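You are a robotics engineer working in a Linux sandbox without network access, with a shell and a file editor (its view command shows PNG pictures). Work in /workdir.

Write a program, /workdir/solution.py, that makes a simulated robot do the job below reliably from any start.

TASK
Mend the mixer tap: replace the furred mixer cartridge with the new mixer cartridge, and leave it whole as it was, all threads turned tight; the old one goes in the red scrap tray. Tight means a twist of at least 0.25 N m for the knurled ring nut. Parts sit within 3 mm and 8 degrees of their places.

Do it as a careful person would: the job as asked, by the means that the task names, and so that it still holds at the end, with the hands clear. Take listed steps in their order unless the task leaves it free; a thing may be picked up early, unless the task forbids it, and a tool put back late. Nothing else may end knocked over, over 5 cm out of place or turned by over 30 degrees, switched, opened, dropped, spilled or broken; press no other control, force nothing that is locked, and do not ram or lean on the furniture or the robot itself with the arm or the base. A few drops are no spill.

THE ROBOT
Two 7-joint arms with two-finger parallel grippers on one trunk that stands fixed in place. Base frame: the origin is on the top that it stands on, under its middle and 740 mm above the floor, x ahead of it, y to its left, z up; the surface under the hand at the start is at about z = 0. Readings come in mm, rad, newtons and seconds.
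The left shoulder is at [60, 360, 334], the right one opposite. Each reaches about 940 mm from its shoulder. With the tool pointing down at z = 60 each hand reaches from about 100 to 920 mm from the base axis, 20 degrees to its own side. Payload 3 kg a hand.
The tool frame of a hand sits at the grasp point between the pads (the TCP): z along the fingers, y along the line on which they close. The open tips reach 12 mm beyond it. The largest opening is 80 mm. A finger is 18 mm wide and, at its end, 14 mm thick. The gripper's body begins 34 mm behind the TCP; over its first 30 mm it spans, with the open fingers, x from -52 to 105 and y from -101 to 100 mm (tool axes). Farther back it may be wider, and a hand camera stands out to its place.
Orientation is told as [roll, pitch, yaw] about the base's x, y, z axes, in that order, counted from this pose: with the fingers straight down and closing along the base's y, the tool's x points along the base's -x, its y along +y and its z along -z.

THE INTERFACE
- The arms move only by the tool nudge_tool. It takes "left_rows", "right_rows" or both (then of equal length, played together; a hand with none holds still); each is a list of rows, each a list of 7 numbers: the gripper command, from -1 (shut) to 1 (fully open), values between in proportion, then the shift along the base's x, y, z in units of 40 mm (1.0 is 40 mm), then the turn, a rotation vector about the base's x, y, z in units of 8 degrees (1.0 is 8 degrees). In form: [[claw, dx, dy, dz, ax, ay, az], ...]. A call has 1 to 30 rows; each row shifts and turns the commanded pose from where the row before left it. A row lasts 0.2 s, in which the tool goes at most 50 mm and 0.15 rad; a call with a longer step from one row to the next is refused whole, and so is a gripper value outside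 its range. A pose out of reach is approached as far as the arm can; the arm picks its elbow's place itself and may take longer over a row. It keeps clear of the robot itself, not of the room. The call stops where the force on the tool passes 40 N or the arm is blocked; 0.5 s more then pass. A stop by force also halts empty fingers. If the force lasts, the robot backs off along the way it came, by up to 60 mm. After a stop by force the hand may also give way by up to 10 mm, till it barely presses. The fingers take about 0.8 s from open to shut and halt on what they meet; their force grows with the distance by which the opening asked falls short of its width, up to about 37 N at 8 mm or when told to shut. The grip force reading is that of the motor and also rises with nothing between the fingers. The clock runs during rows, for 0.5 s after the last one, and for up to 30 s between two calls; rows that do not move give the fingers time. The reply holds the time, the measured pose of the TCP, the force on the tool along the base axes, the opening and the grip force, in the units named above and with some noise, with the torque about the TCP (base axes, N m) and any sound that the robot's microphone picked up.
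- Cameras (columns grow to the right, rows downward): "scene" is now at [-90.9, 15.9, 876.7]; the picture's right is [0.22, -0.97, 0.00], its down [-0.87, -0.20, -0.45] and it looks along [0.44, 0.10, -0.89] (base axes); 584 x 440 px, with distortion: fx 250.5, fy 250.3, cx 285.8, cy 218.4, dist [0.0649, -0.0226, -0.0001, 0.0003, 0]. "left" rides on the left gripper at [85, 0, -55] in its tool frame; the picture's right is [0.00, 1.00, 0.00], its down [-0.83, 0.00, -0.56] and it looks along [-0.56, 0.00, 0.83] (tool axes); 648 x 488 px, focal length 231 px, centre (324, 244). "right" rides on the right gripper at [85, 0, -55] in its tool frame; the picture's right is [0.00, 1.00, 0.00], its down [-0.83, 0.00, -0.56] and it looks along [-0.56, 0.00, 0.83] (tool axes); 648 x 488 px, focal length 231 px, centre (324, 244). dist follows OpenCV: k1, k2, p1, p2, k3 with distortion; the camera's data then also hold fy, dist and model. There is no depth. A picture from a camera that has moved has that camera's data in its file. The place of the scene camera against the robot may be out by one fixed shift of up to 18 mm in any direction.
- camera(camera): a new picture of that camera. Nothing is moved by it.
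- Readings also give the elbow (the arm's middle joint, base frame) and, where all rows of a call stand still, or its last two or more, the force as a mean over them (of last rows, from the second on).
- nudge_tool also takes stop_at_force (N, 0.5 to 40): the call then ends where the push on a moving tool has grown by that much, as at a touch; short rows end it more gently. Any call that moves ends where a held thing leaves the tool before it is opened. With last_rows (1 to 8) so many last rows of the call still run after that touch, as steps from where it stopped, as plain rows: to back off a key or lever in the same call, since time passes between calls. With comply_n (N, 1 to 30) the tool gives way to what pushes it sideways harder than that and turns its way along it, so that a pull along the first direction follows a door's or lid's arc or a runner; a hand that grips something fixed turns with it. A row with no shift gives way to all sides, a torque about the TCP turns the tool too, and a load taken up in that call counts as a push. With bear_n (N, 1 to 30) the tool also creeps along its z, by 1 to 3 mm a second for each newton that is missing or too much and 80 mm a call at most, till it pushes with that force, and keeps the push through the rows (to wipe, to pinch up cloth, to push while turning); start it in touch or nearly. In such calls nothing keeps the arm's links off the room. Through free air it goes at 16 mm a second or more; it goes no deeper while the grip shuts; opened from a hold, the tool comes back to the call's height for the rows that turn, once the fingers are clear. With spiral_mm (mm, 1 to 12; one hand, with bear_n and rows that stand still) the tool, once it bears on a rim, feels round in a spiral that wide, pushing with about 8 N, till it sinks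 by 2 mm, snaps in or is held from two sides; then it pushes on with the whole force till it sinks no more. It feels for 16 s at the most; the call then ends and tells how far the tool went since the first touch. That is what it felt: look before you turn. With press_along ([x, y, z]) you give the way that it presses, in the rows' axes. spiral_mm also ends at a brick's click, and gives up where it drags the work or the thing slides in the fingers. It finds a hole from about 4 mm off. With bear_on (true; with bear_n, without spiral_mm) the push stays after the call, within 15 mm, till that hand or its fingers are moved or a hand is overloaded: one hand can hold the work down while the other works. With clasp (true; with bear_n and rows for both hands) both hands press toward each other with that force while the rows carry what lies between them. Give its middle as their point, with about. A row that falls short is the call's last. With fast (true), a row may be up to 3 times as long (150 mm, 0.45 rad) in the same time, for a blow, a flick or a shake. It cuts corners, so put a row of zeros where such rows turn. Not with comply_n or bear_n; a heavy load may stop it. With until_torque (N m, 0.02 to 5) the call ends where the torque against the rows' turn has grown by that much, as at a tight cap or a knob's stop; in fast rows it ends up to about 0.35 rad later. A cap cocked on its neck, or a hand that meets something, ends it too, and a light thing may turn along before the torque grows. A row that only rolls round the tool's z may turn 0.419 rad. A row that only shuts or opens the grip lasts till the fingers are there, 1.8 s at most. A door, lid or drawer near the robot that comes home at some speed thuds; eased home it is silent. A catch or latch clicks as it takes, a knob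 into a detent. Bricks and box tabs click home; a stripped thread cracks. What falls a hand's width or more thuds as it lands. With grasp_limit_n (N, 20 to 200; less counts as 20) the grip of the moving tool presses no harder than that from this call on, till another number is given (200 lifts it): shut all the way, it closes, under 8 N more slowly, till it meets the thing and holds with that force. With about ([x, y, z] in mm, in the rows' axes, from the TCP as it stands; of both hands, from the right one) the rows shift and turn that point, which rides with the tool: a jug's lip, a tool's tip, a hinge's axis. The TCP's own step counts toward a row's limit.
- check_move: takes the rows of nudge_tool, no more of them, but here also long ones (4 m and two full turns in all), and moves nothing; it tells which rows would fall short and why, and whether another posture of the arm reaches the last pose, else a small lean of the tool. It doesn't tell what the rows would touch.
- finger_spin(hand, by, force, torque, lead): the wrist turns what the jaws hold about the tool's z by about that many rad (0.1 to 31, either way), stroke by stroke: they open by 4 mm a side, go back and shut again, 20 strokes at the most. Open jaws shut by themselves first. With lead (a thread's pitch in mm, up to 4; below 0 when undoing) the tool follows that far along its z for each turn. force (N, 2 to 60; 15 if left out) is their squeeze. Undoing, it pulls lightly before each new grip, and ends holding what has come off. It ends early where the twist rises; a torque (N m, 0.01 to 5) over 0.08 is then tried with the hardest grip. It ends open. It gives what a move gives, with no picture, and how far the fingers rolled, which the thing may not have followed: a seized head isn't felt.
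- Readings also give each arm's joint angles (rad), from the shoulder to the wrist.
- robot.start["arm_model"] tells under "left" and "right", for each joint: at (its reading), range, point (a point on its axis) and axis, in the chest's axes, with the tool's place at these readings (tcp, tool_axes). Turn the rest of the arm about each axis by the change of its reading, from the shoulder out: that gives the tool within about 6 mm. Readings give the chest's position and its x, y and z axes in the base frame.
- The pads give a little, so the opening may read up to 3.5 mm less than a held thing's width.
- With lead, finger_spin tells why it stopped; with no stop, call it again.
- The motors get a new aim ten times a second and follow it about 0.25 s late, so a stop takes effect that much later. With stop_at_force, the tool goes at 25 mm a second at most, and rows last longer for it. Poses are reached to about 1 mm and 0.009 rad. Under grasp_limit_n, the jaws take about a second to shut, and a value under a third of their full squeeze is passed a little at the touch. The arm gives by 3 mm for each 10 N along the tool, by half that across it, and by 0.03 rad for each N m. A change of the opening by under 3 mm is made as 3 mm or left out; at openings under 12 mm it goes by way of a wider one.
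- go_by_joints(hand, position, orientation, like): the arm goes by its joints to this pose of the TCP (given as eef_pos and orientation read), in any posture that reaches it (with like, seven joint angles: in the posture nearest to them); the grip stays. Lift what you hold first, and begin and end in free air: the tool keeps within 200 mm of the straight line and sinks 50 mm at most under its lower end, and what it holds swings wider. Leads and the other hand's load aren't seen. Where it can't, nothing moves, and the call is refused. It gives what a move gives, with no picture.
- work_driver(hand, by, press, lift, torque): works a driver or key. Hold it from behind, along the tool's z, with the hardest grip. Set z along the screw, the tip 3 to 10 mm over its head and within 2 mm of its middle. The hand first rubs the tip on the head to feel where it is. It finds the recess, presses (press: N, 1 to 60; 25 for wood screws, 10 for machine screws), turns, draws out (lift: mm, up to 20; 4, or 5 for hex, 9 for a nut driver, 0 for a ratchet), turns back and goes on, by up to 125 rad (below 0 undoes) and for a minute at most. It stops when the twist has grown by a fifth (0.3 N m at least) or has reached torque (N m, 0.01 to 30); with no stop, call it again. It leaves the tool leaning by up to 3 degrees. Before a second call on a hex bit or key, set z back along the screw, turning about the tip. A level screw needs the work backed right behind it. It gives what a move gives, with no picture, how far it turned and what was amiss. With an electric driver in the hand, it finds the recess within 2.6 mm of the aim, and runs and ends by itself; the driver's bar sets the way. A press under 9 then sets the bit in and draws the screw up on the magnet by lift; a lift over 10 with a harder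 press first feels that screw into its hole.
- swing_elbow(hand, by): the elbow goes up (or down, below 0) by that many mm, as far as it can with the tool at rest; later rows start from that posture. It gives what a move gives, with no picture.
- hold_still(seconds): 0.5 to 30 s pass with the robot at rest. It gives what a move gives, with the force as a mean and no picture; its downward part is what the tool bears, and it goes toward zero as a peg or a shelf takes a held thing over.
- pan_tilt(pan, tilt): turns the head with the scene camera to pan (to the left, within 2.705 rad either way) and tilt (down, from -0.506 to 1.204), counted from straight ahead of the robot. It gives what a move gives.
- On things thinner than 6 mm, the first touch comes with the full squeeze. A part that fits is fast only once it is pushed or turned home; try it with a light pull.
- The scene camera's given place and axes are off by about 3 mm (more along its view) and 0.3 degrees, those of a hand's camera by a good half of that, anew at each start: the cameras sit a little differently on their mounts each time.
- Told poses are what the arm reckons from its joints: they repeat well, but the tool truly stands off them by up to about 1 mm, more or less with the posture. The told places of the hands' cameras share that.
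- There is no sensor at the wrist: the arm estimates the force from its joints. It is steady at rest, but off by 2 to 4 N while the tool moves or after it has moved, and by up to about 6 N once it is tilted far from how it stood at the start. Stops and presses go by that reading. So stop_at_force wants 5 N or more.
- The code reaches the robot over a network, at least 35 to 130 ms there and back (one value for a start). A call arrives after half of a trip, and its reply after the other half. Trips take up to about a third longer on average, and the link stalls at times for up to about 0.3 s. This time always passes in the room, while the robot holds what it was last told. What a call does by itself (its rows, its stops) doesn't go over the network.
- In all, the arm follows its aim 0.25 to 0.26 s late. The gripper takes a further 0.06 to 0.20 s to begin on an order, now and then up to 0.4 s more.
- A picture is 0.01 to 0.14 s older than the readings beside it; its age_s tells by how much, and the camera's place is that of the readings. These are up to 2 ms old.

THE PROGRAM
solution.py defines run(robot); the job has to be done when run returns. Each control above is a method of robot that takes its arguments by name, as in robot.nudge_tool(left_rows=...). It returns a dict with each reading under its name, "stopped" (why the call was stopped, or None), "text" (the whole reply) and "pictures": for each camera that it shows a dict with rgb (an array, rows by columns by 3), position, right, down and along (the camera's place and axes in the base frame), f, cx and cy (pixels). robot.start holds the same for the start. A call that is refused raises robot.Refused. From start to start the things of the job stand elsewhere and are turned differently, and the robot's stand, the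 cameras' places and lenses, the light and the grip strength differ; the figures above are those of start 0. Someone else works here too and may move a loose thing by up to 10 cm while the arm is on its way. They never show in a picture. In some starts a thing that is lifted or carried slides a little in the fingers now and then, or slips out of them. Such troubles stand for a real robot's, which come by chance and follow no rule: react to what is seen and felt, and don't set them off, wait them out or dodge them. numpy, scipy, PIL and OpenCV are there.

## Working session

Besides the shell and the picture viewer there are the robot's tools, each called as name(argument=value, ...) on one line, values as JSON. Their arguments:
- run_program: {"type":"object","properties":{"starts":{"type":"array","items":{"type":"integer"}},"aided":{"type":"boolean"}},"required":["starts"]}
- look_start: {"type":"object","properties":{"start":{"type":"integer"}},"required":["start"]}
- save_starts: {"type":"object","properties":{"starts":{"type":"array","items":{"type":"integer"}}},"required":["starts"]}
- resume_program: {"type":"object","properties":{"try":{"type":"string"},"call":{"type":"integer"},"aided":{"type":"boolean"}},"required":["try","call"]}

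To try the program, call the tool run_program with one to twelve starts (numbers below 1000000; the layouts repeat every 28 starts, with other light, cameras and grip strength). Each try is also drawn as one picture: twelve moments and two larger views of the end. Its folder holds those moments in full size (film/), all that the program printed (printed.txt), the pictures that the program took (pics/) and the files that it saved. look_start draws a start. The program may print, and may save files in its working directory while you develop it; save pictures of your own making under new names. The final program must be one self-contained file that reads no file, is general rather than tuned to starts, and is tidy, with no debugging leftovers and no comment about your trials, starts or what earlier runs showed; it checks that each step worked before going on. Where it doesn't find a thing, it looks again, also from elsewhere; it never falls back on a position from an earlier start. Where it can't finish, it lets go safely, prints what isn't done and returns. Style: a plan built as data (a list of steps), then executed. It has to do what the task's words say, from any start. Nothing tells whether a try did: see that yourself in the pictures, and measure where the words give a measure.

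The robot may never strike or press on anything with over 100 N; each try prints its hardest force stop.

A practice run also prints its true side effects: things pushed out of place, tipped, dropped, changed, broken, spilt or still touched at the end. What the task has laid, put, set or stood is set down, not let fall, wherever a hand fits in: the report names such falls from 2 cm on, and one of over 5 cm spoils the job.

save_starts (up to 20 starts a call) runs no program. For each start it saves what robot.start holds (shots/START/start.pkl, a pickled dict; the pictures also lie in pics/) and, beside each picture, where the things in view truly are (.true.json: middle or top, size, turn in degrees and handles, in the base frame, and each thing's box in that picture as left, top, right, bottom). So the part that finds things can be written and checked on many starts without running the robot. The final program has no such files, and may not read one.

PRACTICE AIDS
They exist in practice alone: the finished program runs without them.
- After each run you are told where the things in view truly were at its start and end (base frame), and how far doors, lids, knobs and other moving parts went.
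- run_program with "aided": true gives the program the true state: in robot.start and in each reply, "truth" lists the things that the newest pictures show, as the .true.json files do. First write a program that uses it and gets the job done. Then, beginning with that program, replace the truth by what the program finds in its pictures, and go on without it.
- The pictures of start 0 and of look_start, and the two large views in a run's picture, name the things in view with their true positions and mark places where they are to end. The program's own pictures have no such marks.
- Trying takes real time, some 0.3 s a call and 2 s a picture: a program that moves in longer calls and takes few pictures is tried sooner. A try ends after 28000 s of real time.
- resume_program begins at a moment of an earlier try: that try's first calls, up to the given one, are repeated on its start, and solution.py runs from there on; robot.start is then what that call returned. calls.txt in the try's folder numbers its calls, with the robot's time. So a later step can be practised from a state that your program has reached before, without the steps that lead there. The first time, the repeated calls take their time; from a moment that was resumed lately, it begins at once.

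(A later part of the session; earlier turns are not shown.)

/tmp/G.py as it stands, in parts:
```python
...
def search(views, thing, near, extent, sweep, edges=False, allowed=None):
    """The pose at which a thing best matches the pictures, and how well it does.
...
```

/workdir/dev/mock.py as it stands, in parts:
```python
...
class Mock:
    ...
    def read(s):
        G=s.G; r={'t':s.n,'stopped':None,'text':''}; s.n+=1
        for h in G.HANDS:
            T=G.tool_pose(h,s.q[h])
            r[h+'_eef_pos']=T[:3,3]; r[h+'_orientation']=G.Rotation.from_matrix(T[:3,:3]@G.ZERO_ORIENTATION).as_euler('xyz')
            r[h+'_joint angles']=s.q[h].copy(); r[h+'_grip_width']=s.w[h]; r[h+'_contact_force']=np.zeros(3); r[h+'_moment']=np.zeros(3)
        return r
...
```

run_program(starts=[58,59,60,61,62,64,66,68,71,72,73,76])

```text
start 58: the program ran to its end; ended at 963 s after 615 calls; force stops 1, the hardest at 40 N; side effects: none; picture: runs/040_start58/film.png
truly, at the start (base frame, mm): mixer tap middle [107.0, 174.0, 53.0], turned -79.0 degrees; tap lever middle [106.0, 174.0, 150.0], turned -79.0 degrees; chrome shroud middle [134.0, 179.0, 109.0], turned -79.0 degrees; red scrap tray top [300.0, -32.0, 4.0], turned -107.0 degrees; leaflet middle [462.0, 285.0, 133.0], turned -96.0 degrees; grey spares tray middle [219.0, 409.0, 6.0], turned -92.0 degrees; red scrap tray middle [300.0, -32.0, 15.0], turned -107.0 degrees
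truly, at the end (base frame, mm): mixer tap middle [108.0, 174.0, 53.0], turned -79.0 degrees; new mixer cartridge middle [133.0, 179.0, 114.0], turned -79.0 degrees; tap lever middle [107.0, 174.0, 150.0], turned -80.0 degrees; chrome shroud middle [135.0, 179.0, 109.0], turned -79.0 degrees; furred mixer cartridge middle [299.0, -31.0, 44.0], turned -153.0 degrees; red scrap tray top [300.0, -32.0, 4.0], turned -107.0 degrees
The tap is mended.

start 59: the program ran to its end; ended at 896 s after 593 calls; force stops 0; side effects: none; picture: runs/040_start59/film.png
truly, at the start (base frame, mm): mixer tap middle [83.0, 189.0, 53.0], turned -81.0 degrees; new mixer cartridge middle [251.0, 359.0, 44.0], turned -97.0 degrees; tap lever middle [83.0, 189.0, 150.0], turned -81.0 degrees; chrome shroud middle [110.0, 193.0, 109.0], turned -81.0 degrees; red scrap tray top [219.0, -38.0, 4.0], turned -102.0 degrees; leaflet middle [483.0, 152.0, 133.0], turned -77.0 degrees
truly, at the end (base frame, mm): mixer tap middle [84.0, 189.0, 53.0], turned -82.0 degrees; new mixer cartridge middle [110.0, 193.0, 114.0], turned -81.0 degrees; tap lever middle [84.0, 189.0, 150.0], turned -81.0 degrees; chrome shroud middle [111.0, 193.0, 109.0], turned -82.0 degrees; furred mixer cartridge middle [219.0, -38.0, 44.0], turned -103.0 degrees; red scrap tray top [219.0, -38.0, 4.0], turned -102.0 degrees
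The tap is mended.

start 60: the program ran to its end; ended at 973 s after 587 calls; force stops 0; side effects: none; picture: runs/040_start60/film.png
truly, at the start (base frame, mm): mixer tap middle [136.0, -93.0, 53.0], turned 42.0 degrees; new mixer cartridge middle [-119.0, -174.0, 44.0], turned 48.0 degrees; tap lever middle [136.0, -93.0, 150.0], turned 42.0 degrees; chrome shroud middle [117.0, -73.0, 109.0], turned 42.0 degrees; red scrap tray top [232.0, 88.0, 4.0], turned 20.0 degrees
truly, at the end (base frame, mm): mixer tap middle [134.0, -88.0, 53.0], turned 40.0 degrees; tap lever middle [135.0, -89.0, 150.0], turned 40.0 degrees; chrome shroud middle [117.0, -67.0, 109.0], turned 38.0 degrees; furred mixer cartridge middle [233.0, 91.0, 44.0], turned 156.0 degrees; red scrap tray top [232.0, 88.0, 4.0], turned 20.0 degrees
Trying to take the lever off: the lever has left the fingers.
The tap is mended.

start 61: the program ran to its end; ended at 1115 s after 694 calls; force stops 0; side effects: none; picture: runs/040_start61/film.png
truly, at the start (base frame, mm): mixer tap middle [106.0, 169.0, 53.0], turned -80.0 degrees; new mixer cartridge middle [216.0, 414.0, 44.0], turned -91.0 degrees; tap lever middle [105.0, 169.0, 150.0], turned -80.0 degrees; chrome shroud middle [133.0, 174.0, 109.0], turned -80.0 degrees; red scrap tray top [213.0, -27.0, 4.0], turned -91.0 degrees; leaflet middle [460.0, 148.0, 133.0], turned -77.0 degrees; grey spares tray middle [218.0, 414.0, 6.0], turned -91.0 degrees
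truly, at the end (base frame, mm): mixer tap middle [106.0, 169.0, 53.0], turned -80.0 degrees; tap lever middle [106.0, 169.0, 150.0], turned -79.0 degrees; chrome shroud middle [133.0, 174.0, 109.0], turned -80.0 degrees; furred mixer cartridge middle [211.0, -26.0, 44.0], turned -136.0 degrees; red scrap tray top [213.0, -26.0, 4.0], turned -91.0 degrees
Trying to take the lever off: the lever is not to be seen.
The tap is mended.

start 62: the program ran to its end; ended at 961 s after 594 calls; force stops 0; side effects: none; picture: runs/040_start62/film.png
truly, at the start (base frame, mm): mixer tap middle [118.0, 190.0, 53.0], turned -90.0 degrees; tap lever middle [118.0, 190.0, 150.0], turned -90.0 degrees; chrome shroud middle [146.0, 190.0, 109.0], turned -90.0 degrees; red scrap tray top [232.0, -12.0, 4.0], turned -87.0 degrees; leaflet middle [470.0, 129.0, 133.0], turned -74.0 degrees; grey spares tray middle [221.0, 414.0, 6.0], turned -84.0 degrees
truly, at the end (base frame, mm): mixer tap middle [118.0, 190.0, 53.0], turned -90.0 degrees; new mixer cartridge middle [144.0, 190.0, 114.0], turned -89.0 degrees; tap lever middle [117.0, 190.0, 150.0], turned -90.0 degrees; chrome shroud middle [146.0, 190.0, 109.0], turned -89.0 degrees; furred mixer cartridge middle [231.0, -14.0, 44.0], turned -87.0 degrees; red scrap tray top [232.0, -12.0, 4.0], turned -87.0 degrees
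The tap is mended.

start 64: the program ran to its end; ended at 864 s after 556 calls; force stops 0; side effects: none; picture: runs/040_start64/film.png
truly, at the start (base frame, mm): mixer tap middle [164.0, 140.0, 53.0], turned -76.0 degrees; new mixer cartridge middle [248.0, 403.0, 44.0], turned -67.0 degrees; tap lever middle [163.0, 140.0, 150.0], turned -76.0 degrees; chrome shroud middle [191.0, 147.0, 109.0], turned -76.0 degrees; red scrap tray top [197.0, -37.0, 4.0], turned -89.0 degrees; leaflet middle [467.0, 87.0, 133.0], turned -80.0 degrees; grey spares tray middle [249.0, 403.0, 6.0], turned -67.0 degrees
truly, at the end (base frame, mm): mixer tap middle [165.0, 139.0, 53.0], turned -77.0 degrees; new mixer cartridge middle [189.0, 146.0, 114.0], turned -76.0 degrees; tap lever middle [164.0, 139.0, 150.0], turned -76.0 degrees; chrome shroud middle [191.0, 146.0, 109.0], turned -77.0 degrees; furred mixer cartridge middle [198.0, -37.0, 44.0], turned -89.0 degrees; red scrap tray top [197.0, -37.0, 4.0], turned -89.0 degrees
The tap is mended.

start 66: the program ran to its end; ended at 886 s after 561 calls; force stops 0; side effects: none; picture: runs/040_start66/film.png
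truly, at the start (base frame, mm): mixer tap middle [200.0, 176.0, 53.0], turned -70.0 degrees; new mixer cartridge middle [248.0, 378.0, 44.0], turned -66.0 degrees; tap lever middle [199.0, 176.0, 150.0], turned -70.0 degrees; chrome shroud middle [226.0, 186.0, 109.0], turned -70.0 degrees; red scrap tray top [198.0, -59.0, 4.0], turned -128.0 degrees; leaflet middle [488.0, 221.0, 133.0], turned -90.0 degrees
truly, at the end (base frame, mm): mixer tap middle [201.0, 176.0, 53.0], turned -71.0 degrees; new mixer cartridge middle [225.0, 185.0, 114.0], turned -70.0 degrees; tap lever middle [200.0, 176.0, 150.0], turned -70.0 degrees; chrome shroud middle [227.0, 185.0, 109.0], turned -70.0 degrees; furred mixer cartridge middle [197.0, -58.0, 44.0], turned -38.0 degrees; red scrap tray top [198.0, -59.0, 4.0], turned -128.0 degrees
The tap is mended.

start 68: the program ran to its end; ended at 893 s after 602 calls; force stops 0; side effects: none; picture: runs/040_start68/film.png
truly, at the start (base frame, mm): mixer tap middle [141.0, 129.0, 53.0], turned -88.0 degrees; new mixer cartridge middle [267.0, 320.0, 44.0], turned -75.0 degrees; tap lever middle [141.0, 129.0, 150.0], turned -88.0 degrees; chrome shroud middle [169.0, 130.0, 109.0], turned -88.0 degrees; red scrap tray top [279.0, -105.0, 4.0], turned -93.0 degrees; leaflet middle [477.0, 88.0, 133.0], turned -85.0 degrees; grey spares tray middle [268.0, 321.0, 6.0], turned -75.0 degrees
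truly, at the end (base frame, mm): mixer tap middle [140.0, 128.0, 53.0], turned -86.0 degrees; tap lever middle [140.0, 128.0, 150.0], turned -86.0 degrees; chrome shroud middle [168.0, 130.0, 109.0], turned -86.0 degrees; furred mixer cartridge middle [278.0, -103.0, 44.0], turned -137.0 degrees; red scrap tray top [280.0, -105.0, 4.0], turned -93.0 degrees
Trying to put the lever on: the lever does not go on.
The tap is mended.

start 71: the program ran to its end; ended at 845 s after 546 calls; force stops 0; side effects: none; picture: runs/040_start71/film.png
truly, at the start (base frame, mm): mixer tap middle [149.0, 193.0, 53.0], turned -80.0 degrees; tap lever middle [148.0, 193.0, 150.0], turned -80.0 degrees; chrome shroud middle [176.0, 198.0, 109.0], turned -80.0 degrees; red scrap tray top [219.0, 10.0, 4.0], turned -98.0 degrees; leaflet middle [451.0, 206.0, 133.0], turned -83.0 degrees; grey spares tray middle [246.0, 413.0, 6.0], turned -89.0 degrees
truly, at the end (base frame, mm): mixer tap middle [149.0, 193.0, 53.0], turned -80.0 degrees; tap lever middle [149.0, 192.0, 150.0], turned -79.0 degrees; chrome shroud middle [176.0, 198.0, 109.0], turned -80.0 degrees; furred mixer cartridge middle [218.0, 9.0, 44.0], turned -98.0 degrees; red scrap tray top [219.0, 10.0, 4.0], turned -98.0 degrees
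The tap is mended.

start 72: the program ran to its end; ended at 1027 s after 652 calls; force stops 0; side effects: none; picture: runs/040_start72/film.png
truly, at the start (base frame, mm): mixer tap middle [96.0, 194.0, 53.0], turned -64.0 degrees; new mixer cartridge middle [210.0, 421.0, 44.0], turned -89.0 degrees; tap lever middle [95.0, 194.0, 150.0], turned -64.0 degrees; chrome shroud middle [121.0, 206.0, 109.0], turned -64.0 degrees; red scrap tray top [223.0, -31.0, 4.0], turned -82.0 degrees; leaflet middle [460.0, 209.0, 133.0], turned -89.0 degrees; grey spares tray middle [212.0, 421.0, 6.0], turned -89.0 degrees
truly, at the end (base frame, mm): mixer tap middle [96.0, 194.0, 53.0], turned -65.0 degrees; stop ring middle [121.0, 206.0, 132.0], turned -64.0 degrees; tap lever middle [95.0, 194.0, 150.0], turned -65.0 degrees; knurled ring nut middle [121.0, 206.0, 108.0], turned -117.0 degrees; chrome shroud middle [121.0, 206.0, 109.0], turned -62.0 degrees; furred mixer cartridge middle [223.0, -33.0, 44.0], turned -81.0 degrees; red scrap tray top [223.0, -31.0, 4.0], turned -82.0 degrees
Trying to put the ring nut on: the nut has left the fingers.
Trying to put the ring nut on: the nut is not to be seen.
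The tap is mended.

start 73: the program ran to its end; ended at 784 s after 513 calls; force stops 0; side effects: none; picture: runs/040_start73/film.png
truly, at the start (base frame, mm): mixer tap middle [418.0, -81.0, 53.0], turned 86.0 degrees; new mixer cartridge middle [406.0, -246.0, 44.0], turned 104.0 degrees; tap lever middle [418.0, -81.0, 150.0], turned 86.0 degrees; chrome shroud middle [390.0, -79.0, 109.0], turned 86.0 degrees; red scrap tray top [429.0, 203.0, 4.0], turned 90.0 degrees; red scrap tray middle [429.0, 203.0, 15.0], turned 90.0 degrees; grey spares tray middle [404.0, -246.0, 6.0], turned 104.0 degrees
truly, at the end (base frame, mm): mixer tap middle [417.0, -81.0, 53.0], turned 86.0 degrees; tap lever middle [418.0, -82.0, 150.0], turned 85.0 degrees; chrome shroud middle [390.0, -79.0, 109.0], turned 86.0 degrees; furred mixer cartridge middle [430.0, 205.0, 44.0], turned 135.0 degrees; red scrap tray top [429.0, 203.0, 4.0], turned 90.0 degrees
Trying to put the lever on: the lever is not to be seen.
The tap is mended.

start 76: the program ran to its end; ended at 835 s after 537 calls; force stops 0; side effects: none; picture: runs/040_start76/film.png
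truly, at the start (base frame, mm): mixer tap middle [200.0, 135.0, 53.0], turned -97.0 degrees; new mixer cartridge middle [268.0, 361.0, 44.0], turned -59.0 degrees; tap lever middle [200.0, 135.0, 150.0], turned -97.0 degrees; chrome shroud middle [228.0, 131.0, 109.0], turned -97.0 degrees; red scrap tray top [234.0, -51.0, 4.0], turned -84.0 degrees; leaflet middle [464.0, 125.0, 133.0], turned -89.0 degrees; grey spares tray middle [269.0, 362.0, 6.0], turned -59.0 degrees
truly, at the end (base frame, mm): mixer tap middle [200.0, 135.0, 53.0], turned -97.0 degrees; new mixer cartridge middle [226.0, 132.0, 114.0], turned -97.0 degrees; tap lever middle [200.0, 135.0, 150.0], turned -97.0 degrees; chrome shroud middle [228.0, 131.0, 109.0], turned -96.0 degrees; furred mixer cartridge middle [234.0, -51.0, 44.0], turned -84.0 degrees; red scrap tray top [234.0, -51.0, 4.0], turned -84.0 degrees
Trying to put the stop ring on: the ring is not to be seen.
The tap is mended.
```

```bash
cd /workdir; grep -n "STOP" runs/040_start58/log.txt | grep -v "stop_at_force\|until_torque" | cut -c1-420; n=$(grep -n "STOP" runs/040_start58/log.txt | grep -v "stop_at_force\|until_torque" | head -1 | cut -d: -f1); head -$n runs/040_start58/log.txt | grep ===== | tail -1; sed -n "$((n-22)),$((n+12))p" runs/040_start58/log.txt | cut -c1-200
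```

```text
516:#317 nudge r g0 d[0. 0. 0.] r[0. 0. 0.] n1 bear_n=9 spiral_mm=3 -> t545.9 p[134.5 177.8 120.5] o[-0.29 -0.92 86.69] F[ 0.2 -0.8  1.3] M0.18 w48.2  STOP stopped in row 1 (right hand): it sank and bears again, or is held from two sides; the commanded pose is now the measured one
===== put the ring nut on
#295 nudge r g0 d[-0.09  0.27 -0.16] r[-0.17  0.07  0.12] n1  -> t520.6 p[134.  178.  136.1] o[-0.29 -0.11 91.1 ] F[-1.2  0.  -0.5] M-0.09 w48.4  
#296 nudge r g0 d[  0.     0.   -17.97] r[0. 0. 0.] n5 stop_at_force=7.0 -> t521.9 p[133.6 178.5 130.9] o[-0.34 -0.29 90.99] F[-1.  -0.2  1.4] M-0.09 w48.4  STOP stopped in row 3 (right hand): the for
#297 nudge r g0 d[  0.     0.   -12.77] r[0. 0. 0.] n4 stop_at_force=7.0 -> t523.1 p[133.8 178.7 130.9] o[-0.34 -0.29 90.99] F[-0.1 -1.7  1.5] M0.03 w48.4  STOP stopped in row 3 (right hand): the forc
#298 nudge r g0 d[-0.01 -0.17 -1.1 ] r[0. 0. 0.] n1  -> t523.9 p[133.8 178.1 130.9] o[-0.4  -0.29 91.1 ] F[ 0.2 -0.4  3.8] M0.02 w48.4  
#299 nudge r g0 d[ 0.02 -0.04 -0.64] r[0. 0. 0.] n1  -> t524.8 p[133.8 178.  130.9] o[-0.4  -0.29 91.1 ] F[ 0.2 -0.6  3.8] M0.03 w48.4  
#300 nudge r g0 d[ 0.02 -0.06 -0.64] r[0. 0. 0.] n1  -> t525.6 p[133.9 178.3 130.8] o[-0.4  -0.29 90.99] F[ 0.1 -2.   5.3] M-0.02 w48.4  
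#301 nudge r g0 d[ 0.01 -0.2  -0.6 ] r[0. 0. 0.] n1  -> t526.4 p[133.9 178.2 130.7] o[-0.52 -0.4  91.1 ] F[-0.2 -1.3  6.6] M-0.04 w48.4  
#302 nudge r g0 d[-0.02 -0.13 -0.6 ] r[0. 0. 0.] n1  -> t527.2 p[133.9 178.1 130.7] o[-0.52 -0.4  91.1 ] F[-0.1 -1.4  6.6] M-0.03 w48.4  
#303 nudge r g0 d[-0.01 -0.14 -0.6 ] r[0. 0. 0.] n1  -> t528.1 p[134.  178.2 130.7] o[-0.52 -0.4  91.1 ] F[-0.5 -1.9  8.7] M-0.02 w48.4  
#304 nudge r g0 d[0. 0. 0.] r[0. 0. 2.] n1  -> t528.9 p[134.  177.9 130.7] o[-0.52 -0.17 92.99] F[-1.6 -2.6  7.5] M-0.06 w48.4  
#305 nudge r g0 d[0. 0. 0.] r[0. 0. 2.] n1  -> t529.8 p[134.  177.8 130.6] o[-0.52 -0.17 95.  ] F[-1.3 -3.2 10.2] M0.1 w48.4  
#306 nudge r g0 d[0. 0. 0.] r[0. 0. 2.] n1  -> t530.8 p[134.  177.7 130.5] o[-0.57 -0.29 96.89] F[-2.4 -0.8  7.8] M0.06 w48.4  
#307 nudge r g0 d[0. 0. 0.] r[0. 0. 2.] n1  -> t531.6 p[134.  178.  130.6] o[-0.23 -0.52 99.01] F[-2.5 -5.6  9.9] M-0.04 w48.4  
#308 nudge r g0 d[0. 0. 0.] r[ 0.  0. -4.] n1  -> t532.4 p[134.3 178.4 130.5] o[-0.23 -0.29 95.11] F[-1.3 -0.1  8.7] M-0.14 w48.4  
#309 nudge r g0 d[0. 0. 0.] r[ 0.  0. -4.] n1  -> t533.3 p[134.8 178.5 130.6] o[-0.06 -0.46 91.27] F[ 0.  -0.3  8. ] M0.02 w48.4  
#310 nudge r g0 d[0. 0. 0.] r[ 0.  0. -2.] n1  -> t534.1 p[134.3 178.7 130.3] o[-0.4  -0.57 89.27] F[-0.5 -0.5  6.9] M-0.18 w48.4  
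#311 nudge r g0 d[0. 0. 0.] r[ 0.  0. -2.] n1  -> t535.0 p[134.5 178.9 130.4] o[-0.4  -0.46 87.09] F[0.5 0.4 6.7] M0.01 w48.4  
#312 nudge r g0 d[0. 0. 0.] r[ 0.  0. -2.] n1  -> t535.8 p[134.8 178.7 130.3] o[-0.11 -0.63 84.8 ] F[-0.6  1.6  6.7] M0.24 w48.4  
#313 nudge r g0 d[0. 0. 0.] r[ 0.  0. -2.] n1  -> t536.6 p[134.4 178.6 130. ] o[-0.29 -0.4  83.08] F[1.9 0.9 6.4] M0.25 w48.4  
#314 nudge r g0 d[0. 0. 0.] r[0. 0. 4.] n1  -> t537.5 p[134.4 177.9 129.7] o[-0.52 -0.4  87.2 ] F[-0.7 -1.9  7. ] M0.01 w48.4  
#315 nudge r g0 d[  0.     0.   -11.57] r[0. 0. 0.] n3 stop_at_force=7.0 -> t538.7 p[134.3 177.1 127. ] o[-0.29 -0.4  87.09] F[-0.7 -2.7  0.7] M0.05 w48.2  STOP stopped in row 3 (right hand): the forc
#316 nudge r g0 d[ 0.    0.   -8.87] r[0. 0. 0.] n3 stop_at_force=7.0 -> t539.9 p[134.7 178.3 126.5] o[-0.29 -0.4  87.09] F[ 1.9 -2.9 -1.6] M-0.19 w48.2  STOP stopped in row 3 (right hand): the force 
#317 nudge r g0 d[0. 0. 0.] r[0. 0. 0.] n1 bear_n=9 spiral_mm=3 -> t545.9 p[134.5 177.8 120.5] o[-0.29 -0.92 86.69] F[ 0.2 -0.8  1.3] M0.18 w48.2  STOP stopped in row 1 (right hand): it sank and bears
#318 nudge r g0 d[ 0.    0.   -2.37] r[0. 0. 0.] n1 stop_at_force=7.0 -> t546.8 p[134.5 177.8 120.5] o[-0.29 -0.92 86.57] F[-0.3 -3.4  6.2] M0.17 w48.2  
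#319 nudge r g72 d[0. 0. 0.] r[0. 0. 0.] n1  -> t548.4 p[134.4 177.8 120.5] o[-0.29 -0.92 86.57] F[ 0.  -1.6  1. ] M0.2 w72.2  
>> sits nut
#320 nudge r g72 d[ 0.   0.  69.5] r[0. 0. 0.] n4  -> t549.9 p[134.6 177.1 187.3] o[-0.29 -0.92 86.57] F[ 1.8 -0.2 -0.2] M-0.05 w72.2  
#321 PIC right 
      fit [134.4 178.9 0.0 h-169.3 t0.0] -> [134.3 178.8 0.0 h-169.3 t0.0] q0.71 
    sight [134.3 178.8 0.0 h-169.3 t0.0] moved 0.1  0.1s
      fit [134.3 178.8 103.8 h-169.3 t0.0] -> [134.7 178.2 103.9 h-172.3 t0.0] q0.66 
      fit [134.3 178.8 109.8 h-169.3 t0.0] -> [134.5 178.2 106.2 h-165.6 t0.0] q0.37 
      fit [134.3 178.8 115.8 h-169.3 t0.0] -> [135.2 179.0 118.6 h-169.8 t0.0] q0.30 
#322 nudge r g72 d[ 0.   0.  27.7] r[0. 0. 0.] n2  -> t551.7 p[134.2 178.2 215.3] o[-0.29 -0.92 86.57] F[ 0.3 -0.9 -1. ] M-0.09 w72.2  
===== tighten the ring nut
```

```bash
cd /workdir; sed -n '/put the lever on/,$p' runs/040_start68/log.txt | cut -c1-185 | grep -v "^      fit.*q0.[012]" | sed -n '/>> put_on/,$p' | head -130
```

```text
>> put_on lever
#536 nudge r g0 d[  0.    0.  127.8] r[0. 0. 0.] n7  -> t811.2 p[ 439.2 -269.5  215.5] o[  0.11   0.   149.71] F[-1.9 -0.4 -2.5] M-0.12 w47.7  
#537 nudge r g0 d[-269.45  399.43    0.  ] r[ 0.11 -0.03 32.27] n25  -> t816.8 p[169.6 130.7 214.9] o[  -0.29    0.17 -178.02] F[-0.2 -1.6  0.9] M0.05 w47.7  
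    get_to True right side 180 lean 0 merit 33 at [169.7 130.1 132.0 h-178.0 t0.0] 0.2s
#539 PIC right 
      fit [169.7 130.8 197.9 h-178.0 t0.4] -> [170.1 130.5 198.3 h-177.6 t0.7] q0.79 
      fit [169.7 130.8 197.9 h178.0 t0.4] -> [170.1 130.5 198.3 h-177.7 t0.7] q0.78 
      fit [169.7 130.8 197.9 h-174.0 t0.4] -> [170.1 130.5 198.3 h-177.6 t0.7] q0.79 
      fit [169.7 130.8 193.9 h-178.0 t0.4] -> [168.3 130.6 196.9 h-178.8 t7.2] q0.38 
      fit [169.7 130.8 193.9 h178.0 t0.4] -> [168.3 130.6 197.2 h-179.0 t7.6] q0.31 
      fit [169.7 130.8 193.9 h-174.0 t0.4] -> [168.3 130.6 196.8 h-178.8 t7.1] q0.36 
      fit [169.7 130.8 185.9 h-178.0 t0.4] -> [170.2 131.0 186.3 h-177.4 t1.3] q0.32 
    sight_held in hand [ 0.44  0.3  16.61]  2.1s
      search [171.0 129.6 0.0 h-179.6 t0.0] s1.00
      fit [169.7 130.1 0.0 h-177.6 t0.0] -> [169.5 130.0 0.0 h-177.6 t0.0] q0.83 
      fit [171.0 129.6 0.0 h-179.6 t0.0] -> [169.5 130.0 0.0 h-177.6 t0.0] q0.83 
    sight [169.5 130.0 0.0 h-177.6 t0.0] moved 0.3  0.8s
      fit [169.5 130.0 75.0 h-178.3 t0.0] -> [171.2 129.9 75.5 h-177.6 t0.0] q0.91 
    sight_stem STEM  0.1s
#540 nudge r g0 d[  0.     0.   -39.29] r[0. 0. 0.] n10 stop_at_force=9 -> t822.4 p[169.4 131.  176.4] o[  -0.29    0.11 -178.08] F[-1.1  0.7  1.3] M-0.01 w47.7  
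#541 PIC right 
      fit [169.9 130.8 159.8 h-177.7 t0.6] -> [169.8 131.2 159.4 h-177.6 t0.7] q0.82 
      fit [169.9 130.8 159.8 h178.3 t0.6] -> [169.8 131.2 159.4 h-177.6 t0.7] q0.82 
      fit [169.9 130.8 159.8 h-173.7 t0.6] -> [169.8 131.2 159.4 h-177.6 t0.7] q0.82 
      fit [169.9 130.8 155.8 h-177.7 t0.6] -> [167.4 131.0 158.1 h-178.8 t7.4] q0.35 
      fit [169.9 130.8 155.8 h178.3 t0.6] -> [167.7 131.0 158.3 h-179.0 t7.7] q0.35 
      fit [169.9 130.8 155.8 h-173.7 t0.6] -> [167.7 131.0 158.2 h-175.0 t7.7] q0.35 
      fit [169.9 130.8 151.8 h-177.7 t0.6] -> [168.2 131.2 151.5 h-177.1 t3.8] q0.30 
      fit [169.9 130.8 151.8 h-173.7 t0.6] -> [168.1 131.2 151.4 h-177.2 t3.8] q0.30 
      fit [169.9 130.8 147.8 h-177.7 t0.6] -> [172.9 130.7 150.5 h-178.6 t1.7] q0.32 
    sight_held in hand [ 0.39 -0.14 17.  ]  2.6s
      fit [169.5 130.0 0.0 h-177.6 t0.0] -> [169.2 130.1 0.0 h-177.7 t0.0] q0.80 
    sight [169.2 130.1 0.0 h-177.7 t0.0] moved 0.4  0.1s
#542 nudge r g0 d[-0.3  -0.56 -0.24] r[-0.33  0.23 -0.01] n1  -> t825.9 p[169.6 130.1 175.9] o[   0.17   -0.4  -178.13] F[-2.   0.9  1.2] M-0.04 w47.7  
#543 nudge r g0 d[-0.42 -0.02  0.06] r[-0.04 -0.07  0.02] n1  -> t826.6 p[168.5 130.2 176.4] o[   0.17   -0.4  -178.13] F[-1.8  1.   1.2] M-0.06 w47.7  
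#544 nudge r g0 d[ 0.24 -0.08 -0.24] r[-0.04 -0.07  0.02] n1  -> t827.4 p[169.7 129.9 176. ] o[   0.17   -0.4  -178.13] F[-1.5  0.8  1.5] M-0.04 w47.7  
#545 nudge r g0 d[-0.48  0.1  -0.  ] r[-0.04 -0.07  0.02] n1  -> t828.3 p[168.4 129.9 176.4] o[   0.23    0.17 -177.96] F[-1.8  1.3  1. ] M-0.06 w47.7  
#546 nudge r g0 d[  0.    0.  -30.4] r[0. 0. 0.] n8 stop_at_force=7.0 -> t829.9 p[169.4 130.3 164.8] o[   0.23    0.17 -178.08] F[-0.7  1.4  1.3] M-0.08 w47.7  STOP stopped in row 5 (ri
#547 nudge r g0 d[  0.    0.  -18.8] r[0. 0. 0.] n5 stop_at_force=7.0 -> t830.9 p[169.5 130.4 164.7] o[   0.23    0.17 -178.08] F[-1.   2.   2.1] M-0.08 w47.7  STOP stopped in row 2 (ri
#548 nudge r g0 d[-0.1   0.2  -0.98] r[0. 0. 0.] n1  -> t831.7 p[169.4 130.4 164.8] o[   0.23    0.17 -178.08] F[1.  1.7 2.4] M-0.08 w47.7  
#549 nudge r g0 d[ 0.1   0.17 -0.92] r[0. 0. 0.] n1  -> t832.4 p[169.4 130.5 164.8] o[   0.23    0.29 -178.08] F[0.9 1.  4.6] M-0.08 w47.7  
#550 nudge r g0 d[ 0.09  0.1  -0.6 ] r[0. 0. 0.] n1  -> t833.2 p[169.4 130.5 164.7] o[   0.23    0.29 -178.08] F[ 0.9 -0.4  7.1] M-0.08 w47.7  
#551 nudge r g0 d[0. 0. 0.] r[0. 0. 2.] n1  -> t833.9 p[169.6 130.4 164.7] o[   0.17    0.23 -176.41] F[ 0.7 -0.7  7.2] M-0.15 w47.7  
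#552 nudge r g0 d[0. 0. 0.] r[0. 0. 2.] n1  -> t834.7 p[169.9 130.2 164.6] o[   0.11   -0.11 -174.52] F[-0.5 -0.4  6. ] M-0.12 w47.7  
#553 nudge r g0 d[0. 0. 0.] r[0. 0. 2.] n1  -> t835.4 p[170.  130.5 163.3] o[   0.4     0.17 -172.4 ] F[0.3 1.  4.4] M-0.25 w47.7  
#554 nudge r g0 d[  0.    0.  -17.3] r[0. 0. 0.] n5 stop_at_force=7.0 -> t836.4 p[170.  130.5 163.1] o[   0.4     0.29 -172.75] F[ 0.9  2.3 -0.6] M-0.22 w47.7  STOP stopped in row 2 (ri
#555 nudge r g0 d[0. 0. 0.] r[0. 0. 0.] n1 bear_n=9 spiral_mm=3 -> t840.9 p[170.  130.  161.9] o[  -0.4     0.11 -172.92] F[-1.6  3.1  0.8] M-0.2 w47.7  STOP stopped in row 1 (right han
#556 nudge r g0 d[  0.    0.  -15.9] r[0. 0. 0.] n4 stop_at_force=7.0 -> t841.8 p[170.  130.1 161.8] o[  -0.29    0.11 -172.92] F[-1.7  1.6  1.2] M-0.2 w47.7  STOP stopped in row 2 (rig
#557 nudge r g0 d[-0.17  0.16 -1.16] r[0. 0. 0.] n1  -> t842.6 p[170.  130.1 161.8] o[  -0.29    0.11 -172.92] F[-2.2  0.6  3.7] M-0.2 w47.7  
#558 nudge r g0 d[-0.22  0.06 -0.66] r[0. 0. 0.] n1  -> t843.3 p[170.  130.1 161.6] o[  -0.29    0.11 -172.92] F[-1.9  0.8  3.7] M-0.19 w47.7  
#559 nudge r g0 d[-0.19  0.08 -0.66] r[0. 0. 0.] n1  -> t844.1 p[170.  130.1 161.5] o[  -0.4     0.11 -172.92] F[ 0.1 -0.2  6.2] M-0.19 w47.7  
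#560 nudge r g0 d[ 0.01 -0.02 -0.6 ] r[0. 0. 0.] n1  -> t844.8 p[170.1 130.2 161.3] o[  -0.4     0.11 -172.92] F[0.2 0.1 5.8] M-0.19 w47.7  
#561 nudge r g0 d[ 0.02  0.01 -0.6 ] r[0. 0. 0.] n1  -> t845.6 p[170.1 130.2 161.1] o[  -0.4     0.11 -172.92] F[-0.1 -1.   8.5] M-0.19 w47.7  
#562 nudge r g0 d[0. 0. 0.] r[0. 0. 2.] n1  -> t846.3 p[170.1 130.2 160.9] o[  -0.4     0.29 -171.2 ] F[-0.6 -0.3  7.3] M-0.42 w47.7  
#563 nudge r g0 d[0. 0. 0.] r[0. 0. 2.] n1  -> t847.1 p[170.1 130.2 160.8] o[  -0.52   -0.11 -169.71] F[-0.5  0.   6.4] M-0.57 w47.7  
#564 nudge r g0 d[0. 0. 0.] r[0. 0. 2.] n1  -> t847.9 p[169.2 130.  160.4] o[  -0.46   -0.06 -167.59] F[-2.3 -0.8  6.9] M-0.57 w47.7  
#565 nudge r g0 d[0. 0. 0.] r[0. 0. 2.] n1  -> t848.6 p[169.6 130.1 160.1] o[  -0.52    0.   -165.7 ] F[-2.  -1.8  5.7] M-0.49 w47.7  
#566 nudge r g0 d[  0.    0.  -14.1] r[0. 0. 0.] n4 stop_at_force=7.0 -> t849.6 p[169.8 130.1 159.6] o[  -0.52    0.   -165.58] F[-2.1 -0.1 -2.3] M-0.32 w47.5  STOP stopped in row 2 (ri
FAILED Failure('the lever does not go on') ['install:1920', 'put_on:1627']
#567 nudge r g0 d[ 0.   0.  55.4] r[0. 0. 0.] n3  -> t850.8 p[169.5 130.3 216. ] o[  -0.17    0.   -164.5 ] F[-2.8 -1.5  0.7] M0.06 w47.5  
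===== put the lever on
>> put_on lever
#568 nudge r g0 d[-0.59 -0.23 -1.  ] r[ -0.46   0.22 -13.6 ] n2  -> t851.9 p[169.1 130.2 214.6] o[   0.29   -0.29 -178.19] F[ 0.5 -0.8 -0.6] M0.0 w47.5  
    get_to True right side 180 lean 0 merit -7 at [169.2 130.1 132.0 h-177.7 t0.0] 0.0s
#570 PIC right 
      fit [169.4 130.3 197.6 h-177.8 t0.0] -> [169.7 130.2 198.3 h178.9 t0.6] q0.71 
      fit [169.4 130.3 197.6 h178.2 t0.0] -> [169.6 130.2 198.3 h175.9 t0.7] q0.80 
      fit [169.4 130.3 197.6 h-173.8 t0.0] -> [169.6 130.2 198.3 h-173.7 t0.6] q0.59 
      fit [169.4 130.3 193.6 h-177.8 t0.0] -> [168.3 130.0 197.3 h-179.9 t6.6] q0.32 
      fit [169.4 130.3 193.6 h178.2 t0.0] -> [168.3 130.0 197.2 h175.1 t6.6] q0.34 
      fit [169.4 130.3 189.6 h178.2 t0.0] -> [169.7 130.1 189.2 h177.8 t0.3] q0.30 
      fit [169.4 130.3 185.6 h178.2 t0.0] -> [169.4 130.7 186.6 h178.5 t1.1] q0.31 
    sight_held in hand [ 0.63 -0.1  16.25]  1.5s
      search [172.2 129.6 0.0 h-178.1 t0.0] s1.00
      fit [169.2 130.1 0.0 h-177.7 t0.0] -> [168.1 130.4 0.0 h-176.3 t0.0] q0.83 
      fit [172.2 129.6 0.0 h-178.1 t0.0] -> [168.1 130.4 0.0 h-176.3 t0.0] q0.83 
    sight [168.1 130.4 0.0 h-176.3 t0.0] moved 1.1  0.5s
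      fit [168.1 130.4 75.0 h-176.3 t0.0] -> [169.8 130.4 75.7 h-175.8 t0.0] q0.88 
    sight_stem STEM  0.1s
#571 nudge r g0 d[-0.8   0.06  0.  ] r[0.08 0.4  8.04] n2  -> t855.4 p[167.8 130.6 214.8] o[   0.23   -0.69 -170.  ] F[-0.1  0.7 -0.5] M0.06 w47.5  
#572 nudge r g0 d[  0.     0.   -39.54] r[0. 0. 0.] n10 stop_at_force=9 -> t858.0 p[168.1 129.9 174.2] o[   0.17   -0.8  -170.11] F[ 0.  -1.4  2. ] M0.1 w47.5  
#573 PIC right 
      fit [168.5 130.0 157.9 h-176.0 t0.2] -> [168.7 129.6 158.4 h-177.0 t0.1] q0.76 
      fit [168.5 130.0 157.9 h180.0 t0.2] -> [168.7 129.6 158.4 h-177.0 t0.1] q0.77 
      fit [168.5 130.0 157.9 h-172.0 t0.2] -> [168.7 129.7 158.4 h-176.2 t0.1] q0.78 
      fit [168.5 130.0 153.9 h-176.0 t0.2] -> [166.8 129.1 156.9 h-176.4 t7.1] q0.39 
      fit [168.5 130.0 153.9 h180.0 t0.2] -> [166.6 128.8 156.8 h-176.0 t7.4] q0.36 
      fit [168.5 130.0 153.9 h-172.0 t0.2] -> [166.5 128.6 156.7 h-175.8 t7.4] q0.38 
      fit [168.5 130.0 149.9 h180.0 t0.2] -> [168.5 129.8 148.3 h-177.5 t0.9] q0.34 
      fit [168.5 130.0 145.9 h-172.0 t0.2] -> [170.3 130.3 147.8 h-174.5 t1.9] q0.31 
    sight_held in hand [ 0.74  0.31 15.8 ]  1.6s
      fit [168.1 130.4 0.0 h-176.3 t0.0] -> [168.1 130.2 0.0 h-176.4 t0.0] q0.80 
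    sight [168.1 130.2 0.0 h-176.4 t0.0] moved 0.2  0.1s
#574 nudge r g0 d[-0.31  0.34  0.37] r[0.04 0.07 0.51] n1  -> t860.5 p[168.2 130.9 175. ] o[   0.17   -0.69 -169.54] F[-0.8 -2.2  1. ] M0.06 w47.5  
#575 nudge r g0 d[-0.37 -0.26 -0.11] r[0.02 0.14 0.16] n1  -> t861.2 p[168.2 130.9 175. ] o[   0.17   -0.69 -169.6 ] F[-1.1 -2.1  0.9] M0.05 w47.5  
#576 nudge r g0 d[-0.37 -0.26 -0.11] r[0.02 0.14 0.2 ] n1  -> t862.0 p[166.9 129.7 175.1] o[   0.11   -1.26 -169.14] F[-1.1 -0.4 -0.3] M0.04 w47.5  
#577 nudge r g0 d[ 0.41  0.46 -0.17] r[ 0.05 -0.21 -0.08] n1  -> t862.7 p[166.9 130.7 174.7] o[   0.17   -0.69 -169.6 ] F[-0.8 -0.3 -1.3] M0.05 w47.5  
#578 nudge r g0 d[  0.     0.   -29.89] r[0. 0. 0.] n8 stop_at_force=7.0 -> t864.2 p[168.4 130.6 164.2] o[   0.17   -0.69 -169.6 ] F[-0.4  0.3  0.7] M0.0 w47.5  STOP stopped in row 5 (r
#579 nudge r g0 d[  0.     0.   -19.39] r[0. 0. 0.] n5 stop_at_force=7.0 -> t865.2 p[167.9 130.5 164.6] o[   0.17   -0.57 -169.6 ] F[0.7 0.  1.2] M-0.05 w47.5  STOP stopped in row 2 (ri
#580 nudge r g0 d[ 0.07  0.   -1.16] r[0. 0. 0.] n1  -> t866.0 p[168.3 130.7 164.1] o[   0.17   -0.57 -169.6 ] F[1.2 0.3 3.1] M-0.06 w47.5  
#581 nudge r g0 d[ 0.12  0.03 -0.78] r[0. 0. 0.] n1  -> t866.7 p[168.3 130.8 164. ] o[   0.23   -0.52 -169.71] F[ 2.3 -1.2  7.2] M-0.09 w47.5  
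#582 nudge r g0 d[0. 0. 0.] r[0. 0. 2.] n1  -> t867.5 p[168.6 130.6 164. ] o[   0.11   -0.52 -167.48] F[ 3.  -2.3  7.5] M-0.07 w47.5  
#583 nudge r g0 d[0. 0. 0.] r[0. 0. 2.] n1  -> t868.2 p[168.6 130.6 164.1] o[   0.11   -0.52 -165.41] F[ 3.1 -2.3  6.7] M-0.13 w47.5  
#584 nudge r g0 d[0. 0. 0.] r[0. 0. 2.] n1  -> t869.0 p[168.7 130.6 164.2] o[   0.     -0.52 -163.41] F[ 2.3 -1.7  6.3] M-0.13 w47.5  
#585 nudge r g0 d[0. 0. 0.] r[0. 0. 2.] n1  -> t869.7 p[168.7 130.5 164.3] o[  -0.11   -0.63 -161.52] F[ 2.8 -0.8  5.6] M-0.07 w47.5  
#586 nudge r g0 d[0. 0. 0.] r[ 0.  0. -4.] n1  -> t870.5 p[168.6 130.6 164.1] o[  -0.17   -0.8  -165.53] F[ 2.7 -1.5  6.4] M-0.05 w47.5  
#587 nudge r g0 d[0. 0. 0.] r[ 0.  0. -4.] n1  -> t871.2 p[168.2 130.4 162.6] o[  -0.17   -0.52 -169.42] F[ 2.   0.5 -0.2] M0.0 w47.5  
#588 nudge r g0 d[  0.     0.   -17.79] r[0. 0. 0.] n5 stop_at_force=7.0 -> t872.9 p[168.3 130.8 149.5] o[  -0.17   -0.52 -169.31] F[-0.2 -2.2  3. ] M0.11 w47.5  STOP stopped in row 5 (
#589 nudge r g0 d[ 0.    0.   -4.69] r[0. 0. 0.] n2 stop_at_force=7.0 -> t874.0 p[168.3 130.8 149.5] o[  -0.17   -0.52 -169.31] F[-0.3 -2.2  2.6] M0.08 w47.5  STOP stopped in row 2 (rig
#590 nudge r g0 d[-0.03 -0.22 -1.48] r[0. 0. 0.] n1  -> t874.8 p[168.3 130.8 149.5] o[  -0.17   -0.52 -169.42] F[ 1.9 -2.7  4.5] M0.07 w47.5  
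#591 nudge r g0 d[ 0.19 -0.27 -1.1 ] r[0. 0. 0.] n1  -> t875.5 p[168.3 130.8 149.4] o[  -0.29   -0.52 -169.42] F[ 1.8 -0.7  6.1] M0.07 w47.5  
#592 nudge r g0 d[ 0.18 -0.07 -0.78] r[0. 0. 0.] n1  -> t876.3 p[168.3 130.8 149.4] o[  -0.29   -0.4  -169.31] F[-0.9 -2.1  9. ] M0.07 w47.5  
#593 nudge r g0 d[-0.09 -0.21 -0.6 ] r[0. 0. 0.] n1  -> t877.0 p[168.3 130.8 149.4] o[  -0.29   -0.4  -169.31] F[ 1.9 -3.  11.7] M0.1 w47.5  
#594 nudge r g72 d[0. 0. 0.] r[0. 0. 0.] n1  -> t879.0 p[168.3 130.8 149.4] o[  -0.17   -0.52 -169.31] F[-0.4 -1.2  1.8] M0.1 w71.6  
>> sits lever
#595 nudge r g72 d[ 0.   0.  40.6] r[0. 0. 0.] n3  -> t880.1 p[168.  129.7 186.1] o[  -0.17   -0.52 -169.42] F[-1.1  1.2 -0.3] M-0.06 w71.6  
#596 PIC right 
      fit [168.1 130.2 0.0 h-176.4 t0.0] -> [168.1 130.4 0.0 h-176.4 t0.0] q0.81 
    sight [168.1 130.4 0.0 h-176.4 t0.0] moved 0.1  0.1s
      fit [168.1 130.4 132.0 h-176.1 t0.0] -> [167.9 130.4 132.8 h-176.8 t0.0] q0.69 
      fit [168.1 130.4 138.0 h-176.1 t0.0] -> [168.1 130.5 133.2 h-176.8 t0.0] q0.70 
#597 nudge r g72 d[ 0.   0.  28.9] r[0. 0. 0.] n2  -> t881.6 p[167.2 129.7 214.6] o[  -0.17   -0.52 -169.31] F[-1.8  1.1  0.7] M-0.14 w71.6  
===== take the hands away
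#598 go_by l  -> t884.2 p[-51.1 664.6 779.6] o[ 0.    0.11 64.29] F[1.1 0.3 0.4] M0.08 w79.9 q[-1.86 -0.2  -0.04  1.   -0.01  2.34 -0.79] 
#599 go_by r  -> t887.2 p[ 593.7 -234.9  415.9] o[  0.57   1.72 103.13] F[-0.2 -2.6  1.4] M0.02 w71.6 q[-0.23 -0.04  0.47  1.89 -0.01  1.29 -1.57] 
#600 go_by r  -> t888.5 p[ 575.9 -490.3  510.5] o[ 0.29  2.01 65.09] F[-0.9 -0.5  2.6] M-0.01 w71.6 q[-0.44 -0.07  0.2   1.7  -0.02  1.53 -1.38] 
#601 go_by r  -> t890.4 p[ 343.5 -737.5  638.3] o[-0.52  1.72 11.8 ] F[-0.5  1.   1.8] M-0.09 w71.6 q[-1.12 -0.13  0.18  1.42 -0.01  1.86 -1.15] 
#602 go_by r  -> t893.0 p[ -50.2 -665.   779.5] o[ -0.17   0.17 -64.  ] F[-2.6 -0.9  2.3] M0.02 w71.6 q[-1.82 -0.2  -0.06  1.   -0.02  2.34 -0.78] 
```

```bash
cd /workdir; grep -o "STOP.*" runs/040_start58/log.txt | sed 's/row [0-9]*/row N/' | cut -c1-200 | sort | uniq -c | sort -rn | head -20; cat > /tmp/k1.py <<'E'
import glob,re
for r in sorted(glob.glob('/workdir/runs/0[34]*/log.txt')):
    L=open(r).read().split('\n'); i=0
    for i,l in enumerate(L):
        if l.startswith('>> put_on'):
            seg=[]
            for m in L[i+1:]:
                if m.startswith(('>>','=====','FAILED')): seg.append(m); break
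                if m.startswith('#') and 'nudge' in m: seg.append(m)
            k=[j for j,m in enumerate(seg) if 'stop_at_force=7' in m]
            if not k: continue
            out=[]
            for m in seg[k[0]:]:
                if not m.startswith('#'): out.append('FAIL' if 'FAILED' in m else ''); continue
                z=re.search(r' p\[\s*\S+\s+\S+\s+([\d.]+)',m).group(1); rr=re.search(r' r\[(.*?)\]',m).group(1).split()
                if 'spiral' in m: out.append('SPIRAL>'+z)
                elif 'stop_at' in m: out.append('F'+z)
                elif abs(float(rr[2]))>1.9: out.append(f'{float(rr[2]):+.0f}')
            if any(o[:1] in '+-S' and o for o in out): print(r[14:-8],l[10:],' '.join(out))
E
python /tmp/k1.py; cat runs/0[34]*/log.txt | grep -c ">> put_on lever"
```

```text
     23 STOP stopped in row N (right hand): the force on the tool changed by as much as was asked; the commanded pose now lies on the row's line, as far along as the tool got
      4 STOP stopped in row N (right hand): the torque grew by the amount asked; the commanded pose is now the measured one
      1 STOP stopped in row N (right hand): the force on the tool passed its limit at 40 N (the readings are from after the stop); the commanded pose is now the measured one
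      1 STOP stopped in row N (right hand): it sank and bears again, or is held from two sides; the commanded pose is now the measured one
030_start15 ring F165. F164.8 +2 +2 +2 +2 -4 -4 -2 -2 -2 -2 +4 +4 F139.5 
030_start4 ring F166.2 F165.3 F164.8 +2 F139.3 F139.2 
030_start7 lever F165. F164.7 +2 +2 +2 +2 -4 -4 -2 -2 -2 -2 +4 +4 F150.1 
034_start13 nut F130.4 F129.1 F129.1 +2 +2 +2 +2 -4 F121.3 F121.3 
034_start13 lever F165.3 F164.8 +2 +2 +2 +2 -4 -4 -2 -2 -2 -2 +4 +4 F150. 
034_start23 ring F165.6 F165.3 +2 +2 +2 +2 -4 -4 -2 -2 -2 -2 +4 +4 F139.9 
034_start7 nut F130.8 F129.5 F129.1 +2 +2 +2 +2 -4 -4 -2 -2 -2 -2 +4 +4 F127.8 F127.7 SPIRAL>127.8 F120.5 F120.5 
035_start0 new cartridge F170.1 F169.4 +2 +2 +2 +2 -4 -4 -2 -2 -2 -2 +4 +4 F141.3 
035_start0 nut F130.9 F130.5 +2 +2 +2 +2 -4 -4 -2 -2 -2 -2 +4 +4 F121.7 
035_start18 new cartridge F171.5 F171.5 +2 +2 +2 +2 -4 -4 -2 -2 -2 -2 +4 +4 F171.1 SPIRAL>141.4 F141.4 
035_start18 nut F129.9 F129.3 +2 +2 +2 +2 -4 -4 -2 -2 F120. F120. 
035_start18 lever F164.3 F164.2 +2 +2 +2 +2 -4 -4 -2 -2 -2 -2 +4 +4 F149. 
036_start10 ring F164.9 F165. +2 +2 +2 +2 -4 -4 -2 -2 -2 -2 +4 +4 F139.5 F139.5 
036_start12 ring F166.3 F166.1 +2 F140.6 F140.6 
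036_start16 lever F164.7 F164.7 +2 +2 +2 +2 -4 -4 -2 -2 -2 -2 +4 +4 F149.9 
036_start2 nut F129.6 F129.4 +2 +2 +2 +2 -4 -4 -2 -2 -2 -2 +4 +4 F127.9 F127.9 SPIRAL>121. F121. 
036_start2 lever F165.2 F164.9 +2 +2 +2 +2 -4 -4 -2 -2 -2 -2 +4 +4 F149.8 
036_start20 ring F167.7 F167.4 +2 +2 +2 +2 -4 -4 -2 -2 -2 -2 +4 +4 F142.1 F142.1 
036_start20 lever F165.4 F165.3 +2 +2 +2 +2 -4 -4 -2 -2 -2 -2 +4 +4 F150. 
036_start3 lever F165.4 F165.6 +2 +2 +2 +2 -4 -4 -2 -2 -2 -2 +4 +4 F150.5 
036_start4 nut F130.7 F130.6 +2 +2 F121.1 F121.1 
036_start4 shroud F145.8 F145.8 +2 +2 +2 +2 -4 -4 -2 -2 -2 -2 +4 +4 F124.1 
036_start4 lever F165.6 F165.5 +2 +2 +2 +2 -4 -4 -2 -2 -2 -2 +4 +4 F150.5 
036_start6 lever F164.8 F164.7 +2 +2 +2 +2 -4 -4 -2 -2 -2 -2 +4 +4 F150.2 
036_start8 shroud F144.9 F129.8 F128.7 F128.3 +2 +2 F125.4 F125.3 
039_start28 nut F130.4 F129.1 F128.6 +2 +2 F120.3 F120.3 
039_start29 ring F164.6 F164.6 +2 +2 +2 +2 -4 -4 -2 -2 -2 -2 +4 +4 F139. 
039_start35 nut F129. F128.7 +2 +2 +2 +2 -4 -4 -2 -2 -2 -2 +4 +4 F128.1 SPIRAL>120.4 F120.4 
039_start35 lever F164.6 F164.8 +2 F149.3 F149.3 
039_start37 new cartridge F169.9 F169.4 +2 +2 +2 +2 -4 -4 -2 -2 -2 -2 +4 +4 F141.4 
039_start39 new cartridge F170.4 F170.2 +2 +2 +2 +2 -4 -4 -2 -2 -2 -2 +4 +4 F141.4 
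039_start39 ring F165.4 F165.3 +2 F139.8 F139.8 
039_start42 lever F165.3 F165.2 +2 +2 +2 +2 -4 -4 -2 -2 -2 -2 +4 +4 F150.3 
039_start46 new cartridge F170.6 F169.5 F169.3 +2 +2 +2 +2 -4 -4 -2 -2 -2 -2 +4 +4 F140.8 
039_start46 nut F130.1 F129.8 +2 +2 +2 +2 -4 -4 -2 -2 -2 -2 +4 +4 F126.8 F126.5 SPIRAL>119.6 F119.6 
039_start46 ring F165. F164.9 +2 +2 +2 +2 -4 -4 -2 -2 -2 -2 +4 +4 F139.4 
039_start49 shroud F145.1 F145. +2 +2 +2 +2 -4 -4 -2 -2 -2 -2 +4 +4 F123.2 
039_start55 lever F164.4 F164.3 +2 +2 +2 +2 -4 -4 -2 -2 -2 -2 +4 +4 F149.8 
040_start58 nut F130.9 F130.9 +2 +2 +2 +2 -4 -4 -2 -2 -2 -2 +4 F127. F126.5 SPIRAL>120.5 F120.5 
040_start58 lever F164.8 F164.7 +2 +2 +2 +2 -4 -4 -2 -2 -2 -2 +4 +4 F150.1 
040_start59 lever F164.9 F164.8 +2 +2 +2 +2 -4 -4 -2 -2 -2 -2 +4 +4 F149.6 
040_start60 shroud F149.8 F149.6 +2 +2 +2 +2 -4 -4 -2 -2 -2 -2 +4 +4 F128. 
040_start61 ring F165.4 F165.4 +2 +2 +2 +2 -4 -4 -2 -2 -2 -2 +4 +4 F140. 
040_start61 lever F165.1 F164.8 +2 +2 +2 +2 -4 -4 -2 -2 -2 -2 +4 +4 F149.9 
040_start62 new cartridge F156.3 F156.8 +2 +2 +2 +2 -4 -4 -2 -2 -2 -2 +4 +4 F128.1 
040_start62 nut F130.8 F130.6 +2 F121.1 F121.1 
040_start64 nut F131.6 F131.5 +2 +2 +2 +2 -4 -4 -2 -2 -2 -2 +4 +4 F128.5 F128.3 SPIRAL>121. F121. 
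040_start64 lever F165.1 F165.2 +2 +2 +2 +2 -4 -4 -2 -2 -2 -2 +4 +4 F150.1 
040_start66 lever F164.7 F164.1 +2 +2 +2 +2 -4 -4 -2 -2 -2 -2 +4 +4 F149.6 
040_start68 lever F164.8 F164.7 +2 +2 +2 F163.1 SPIRAL>161.9 F161.8 +2 +2 +2 +2 F159.6 FAIL
040_start68 lever F164.2 F164.6 +2 +2 +2 +2 -4 -4 F149.5 F149.5 
040_start71 new cartridge F158.5 F158.1 +2 +2 +2 +2 -4 -4 -2 -2 -2 -2 +4 +4 F130.6 
040_start71 lever F164.7 F164.6 +2 F150.1 F150. -2 
040_start72 lever F164.5 F164.3 +2 +2 +2 +2 -4 -4 -2 -2 -2 -2 +4 +4 F150. 
47
```

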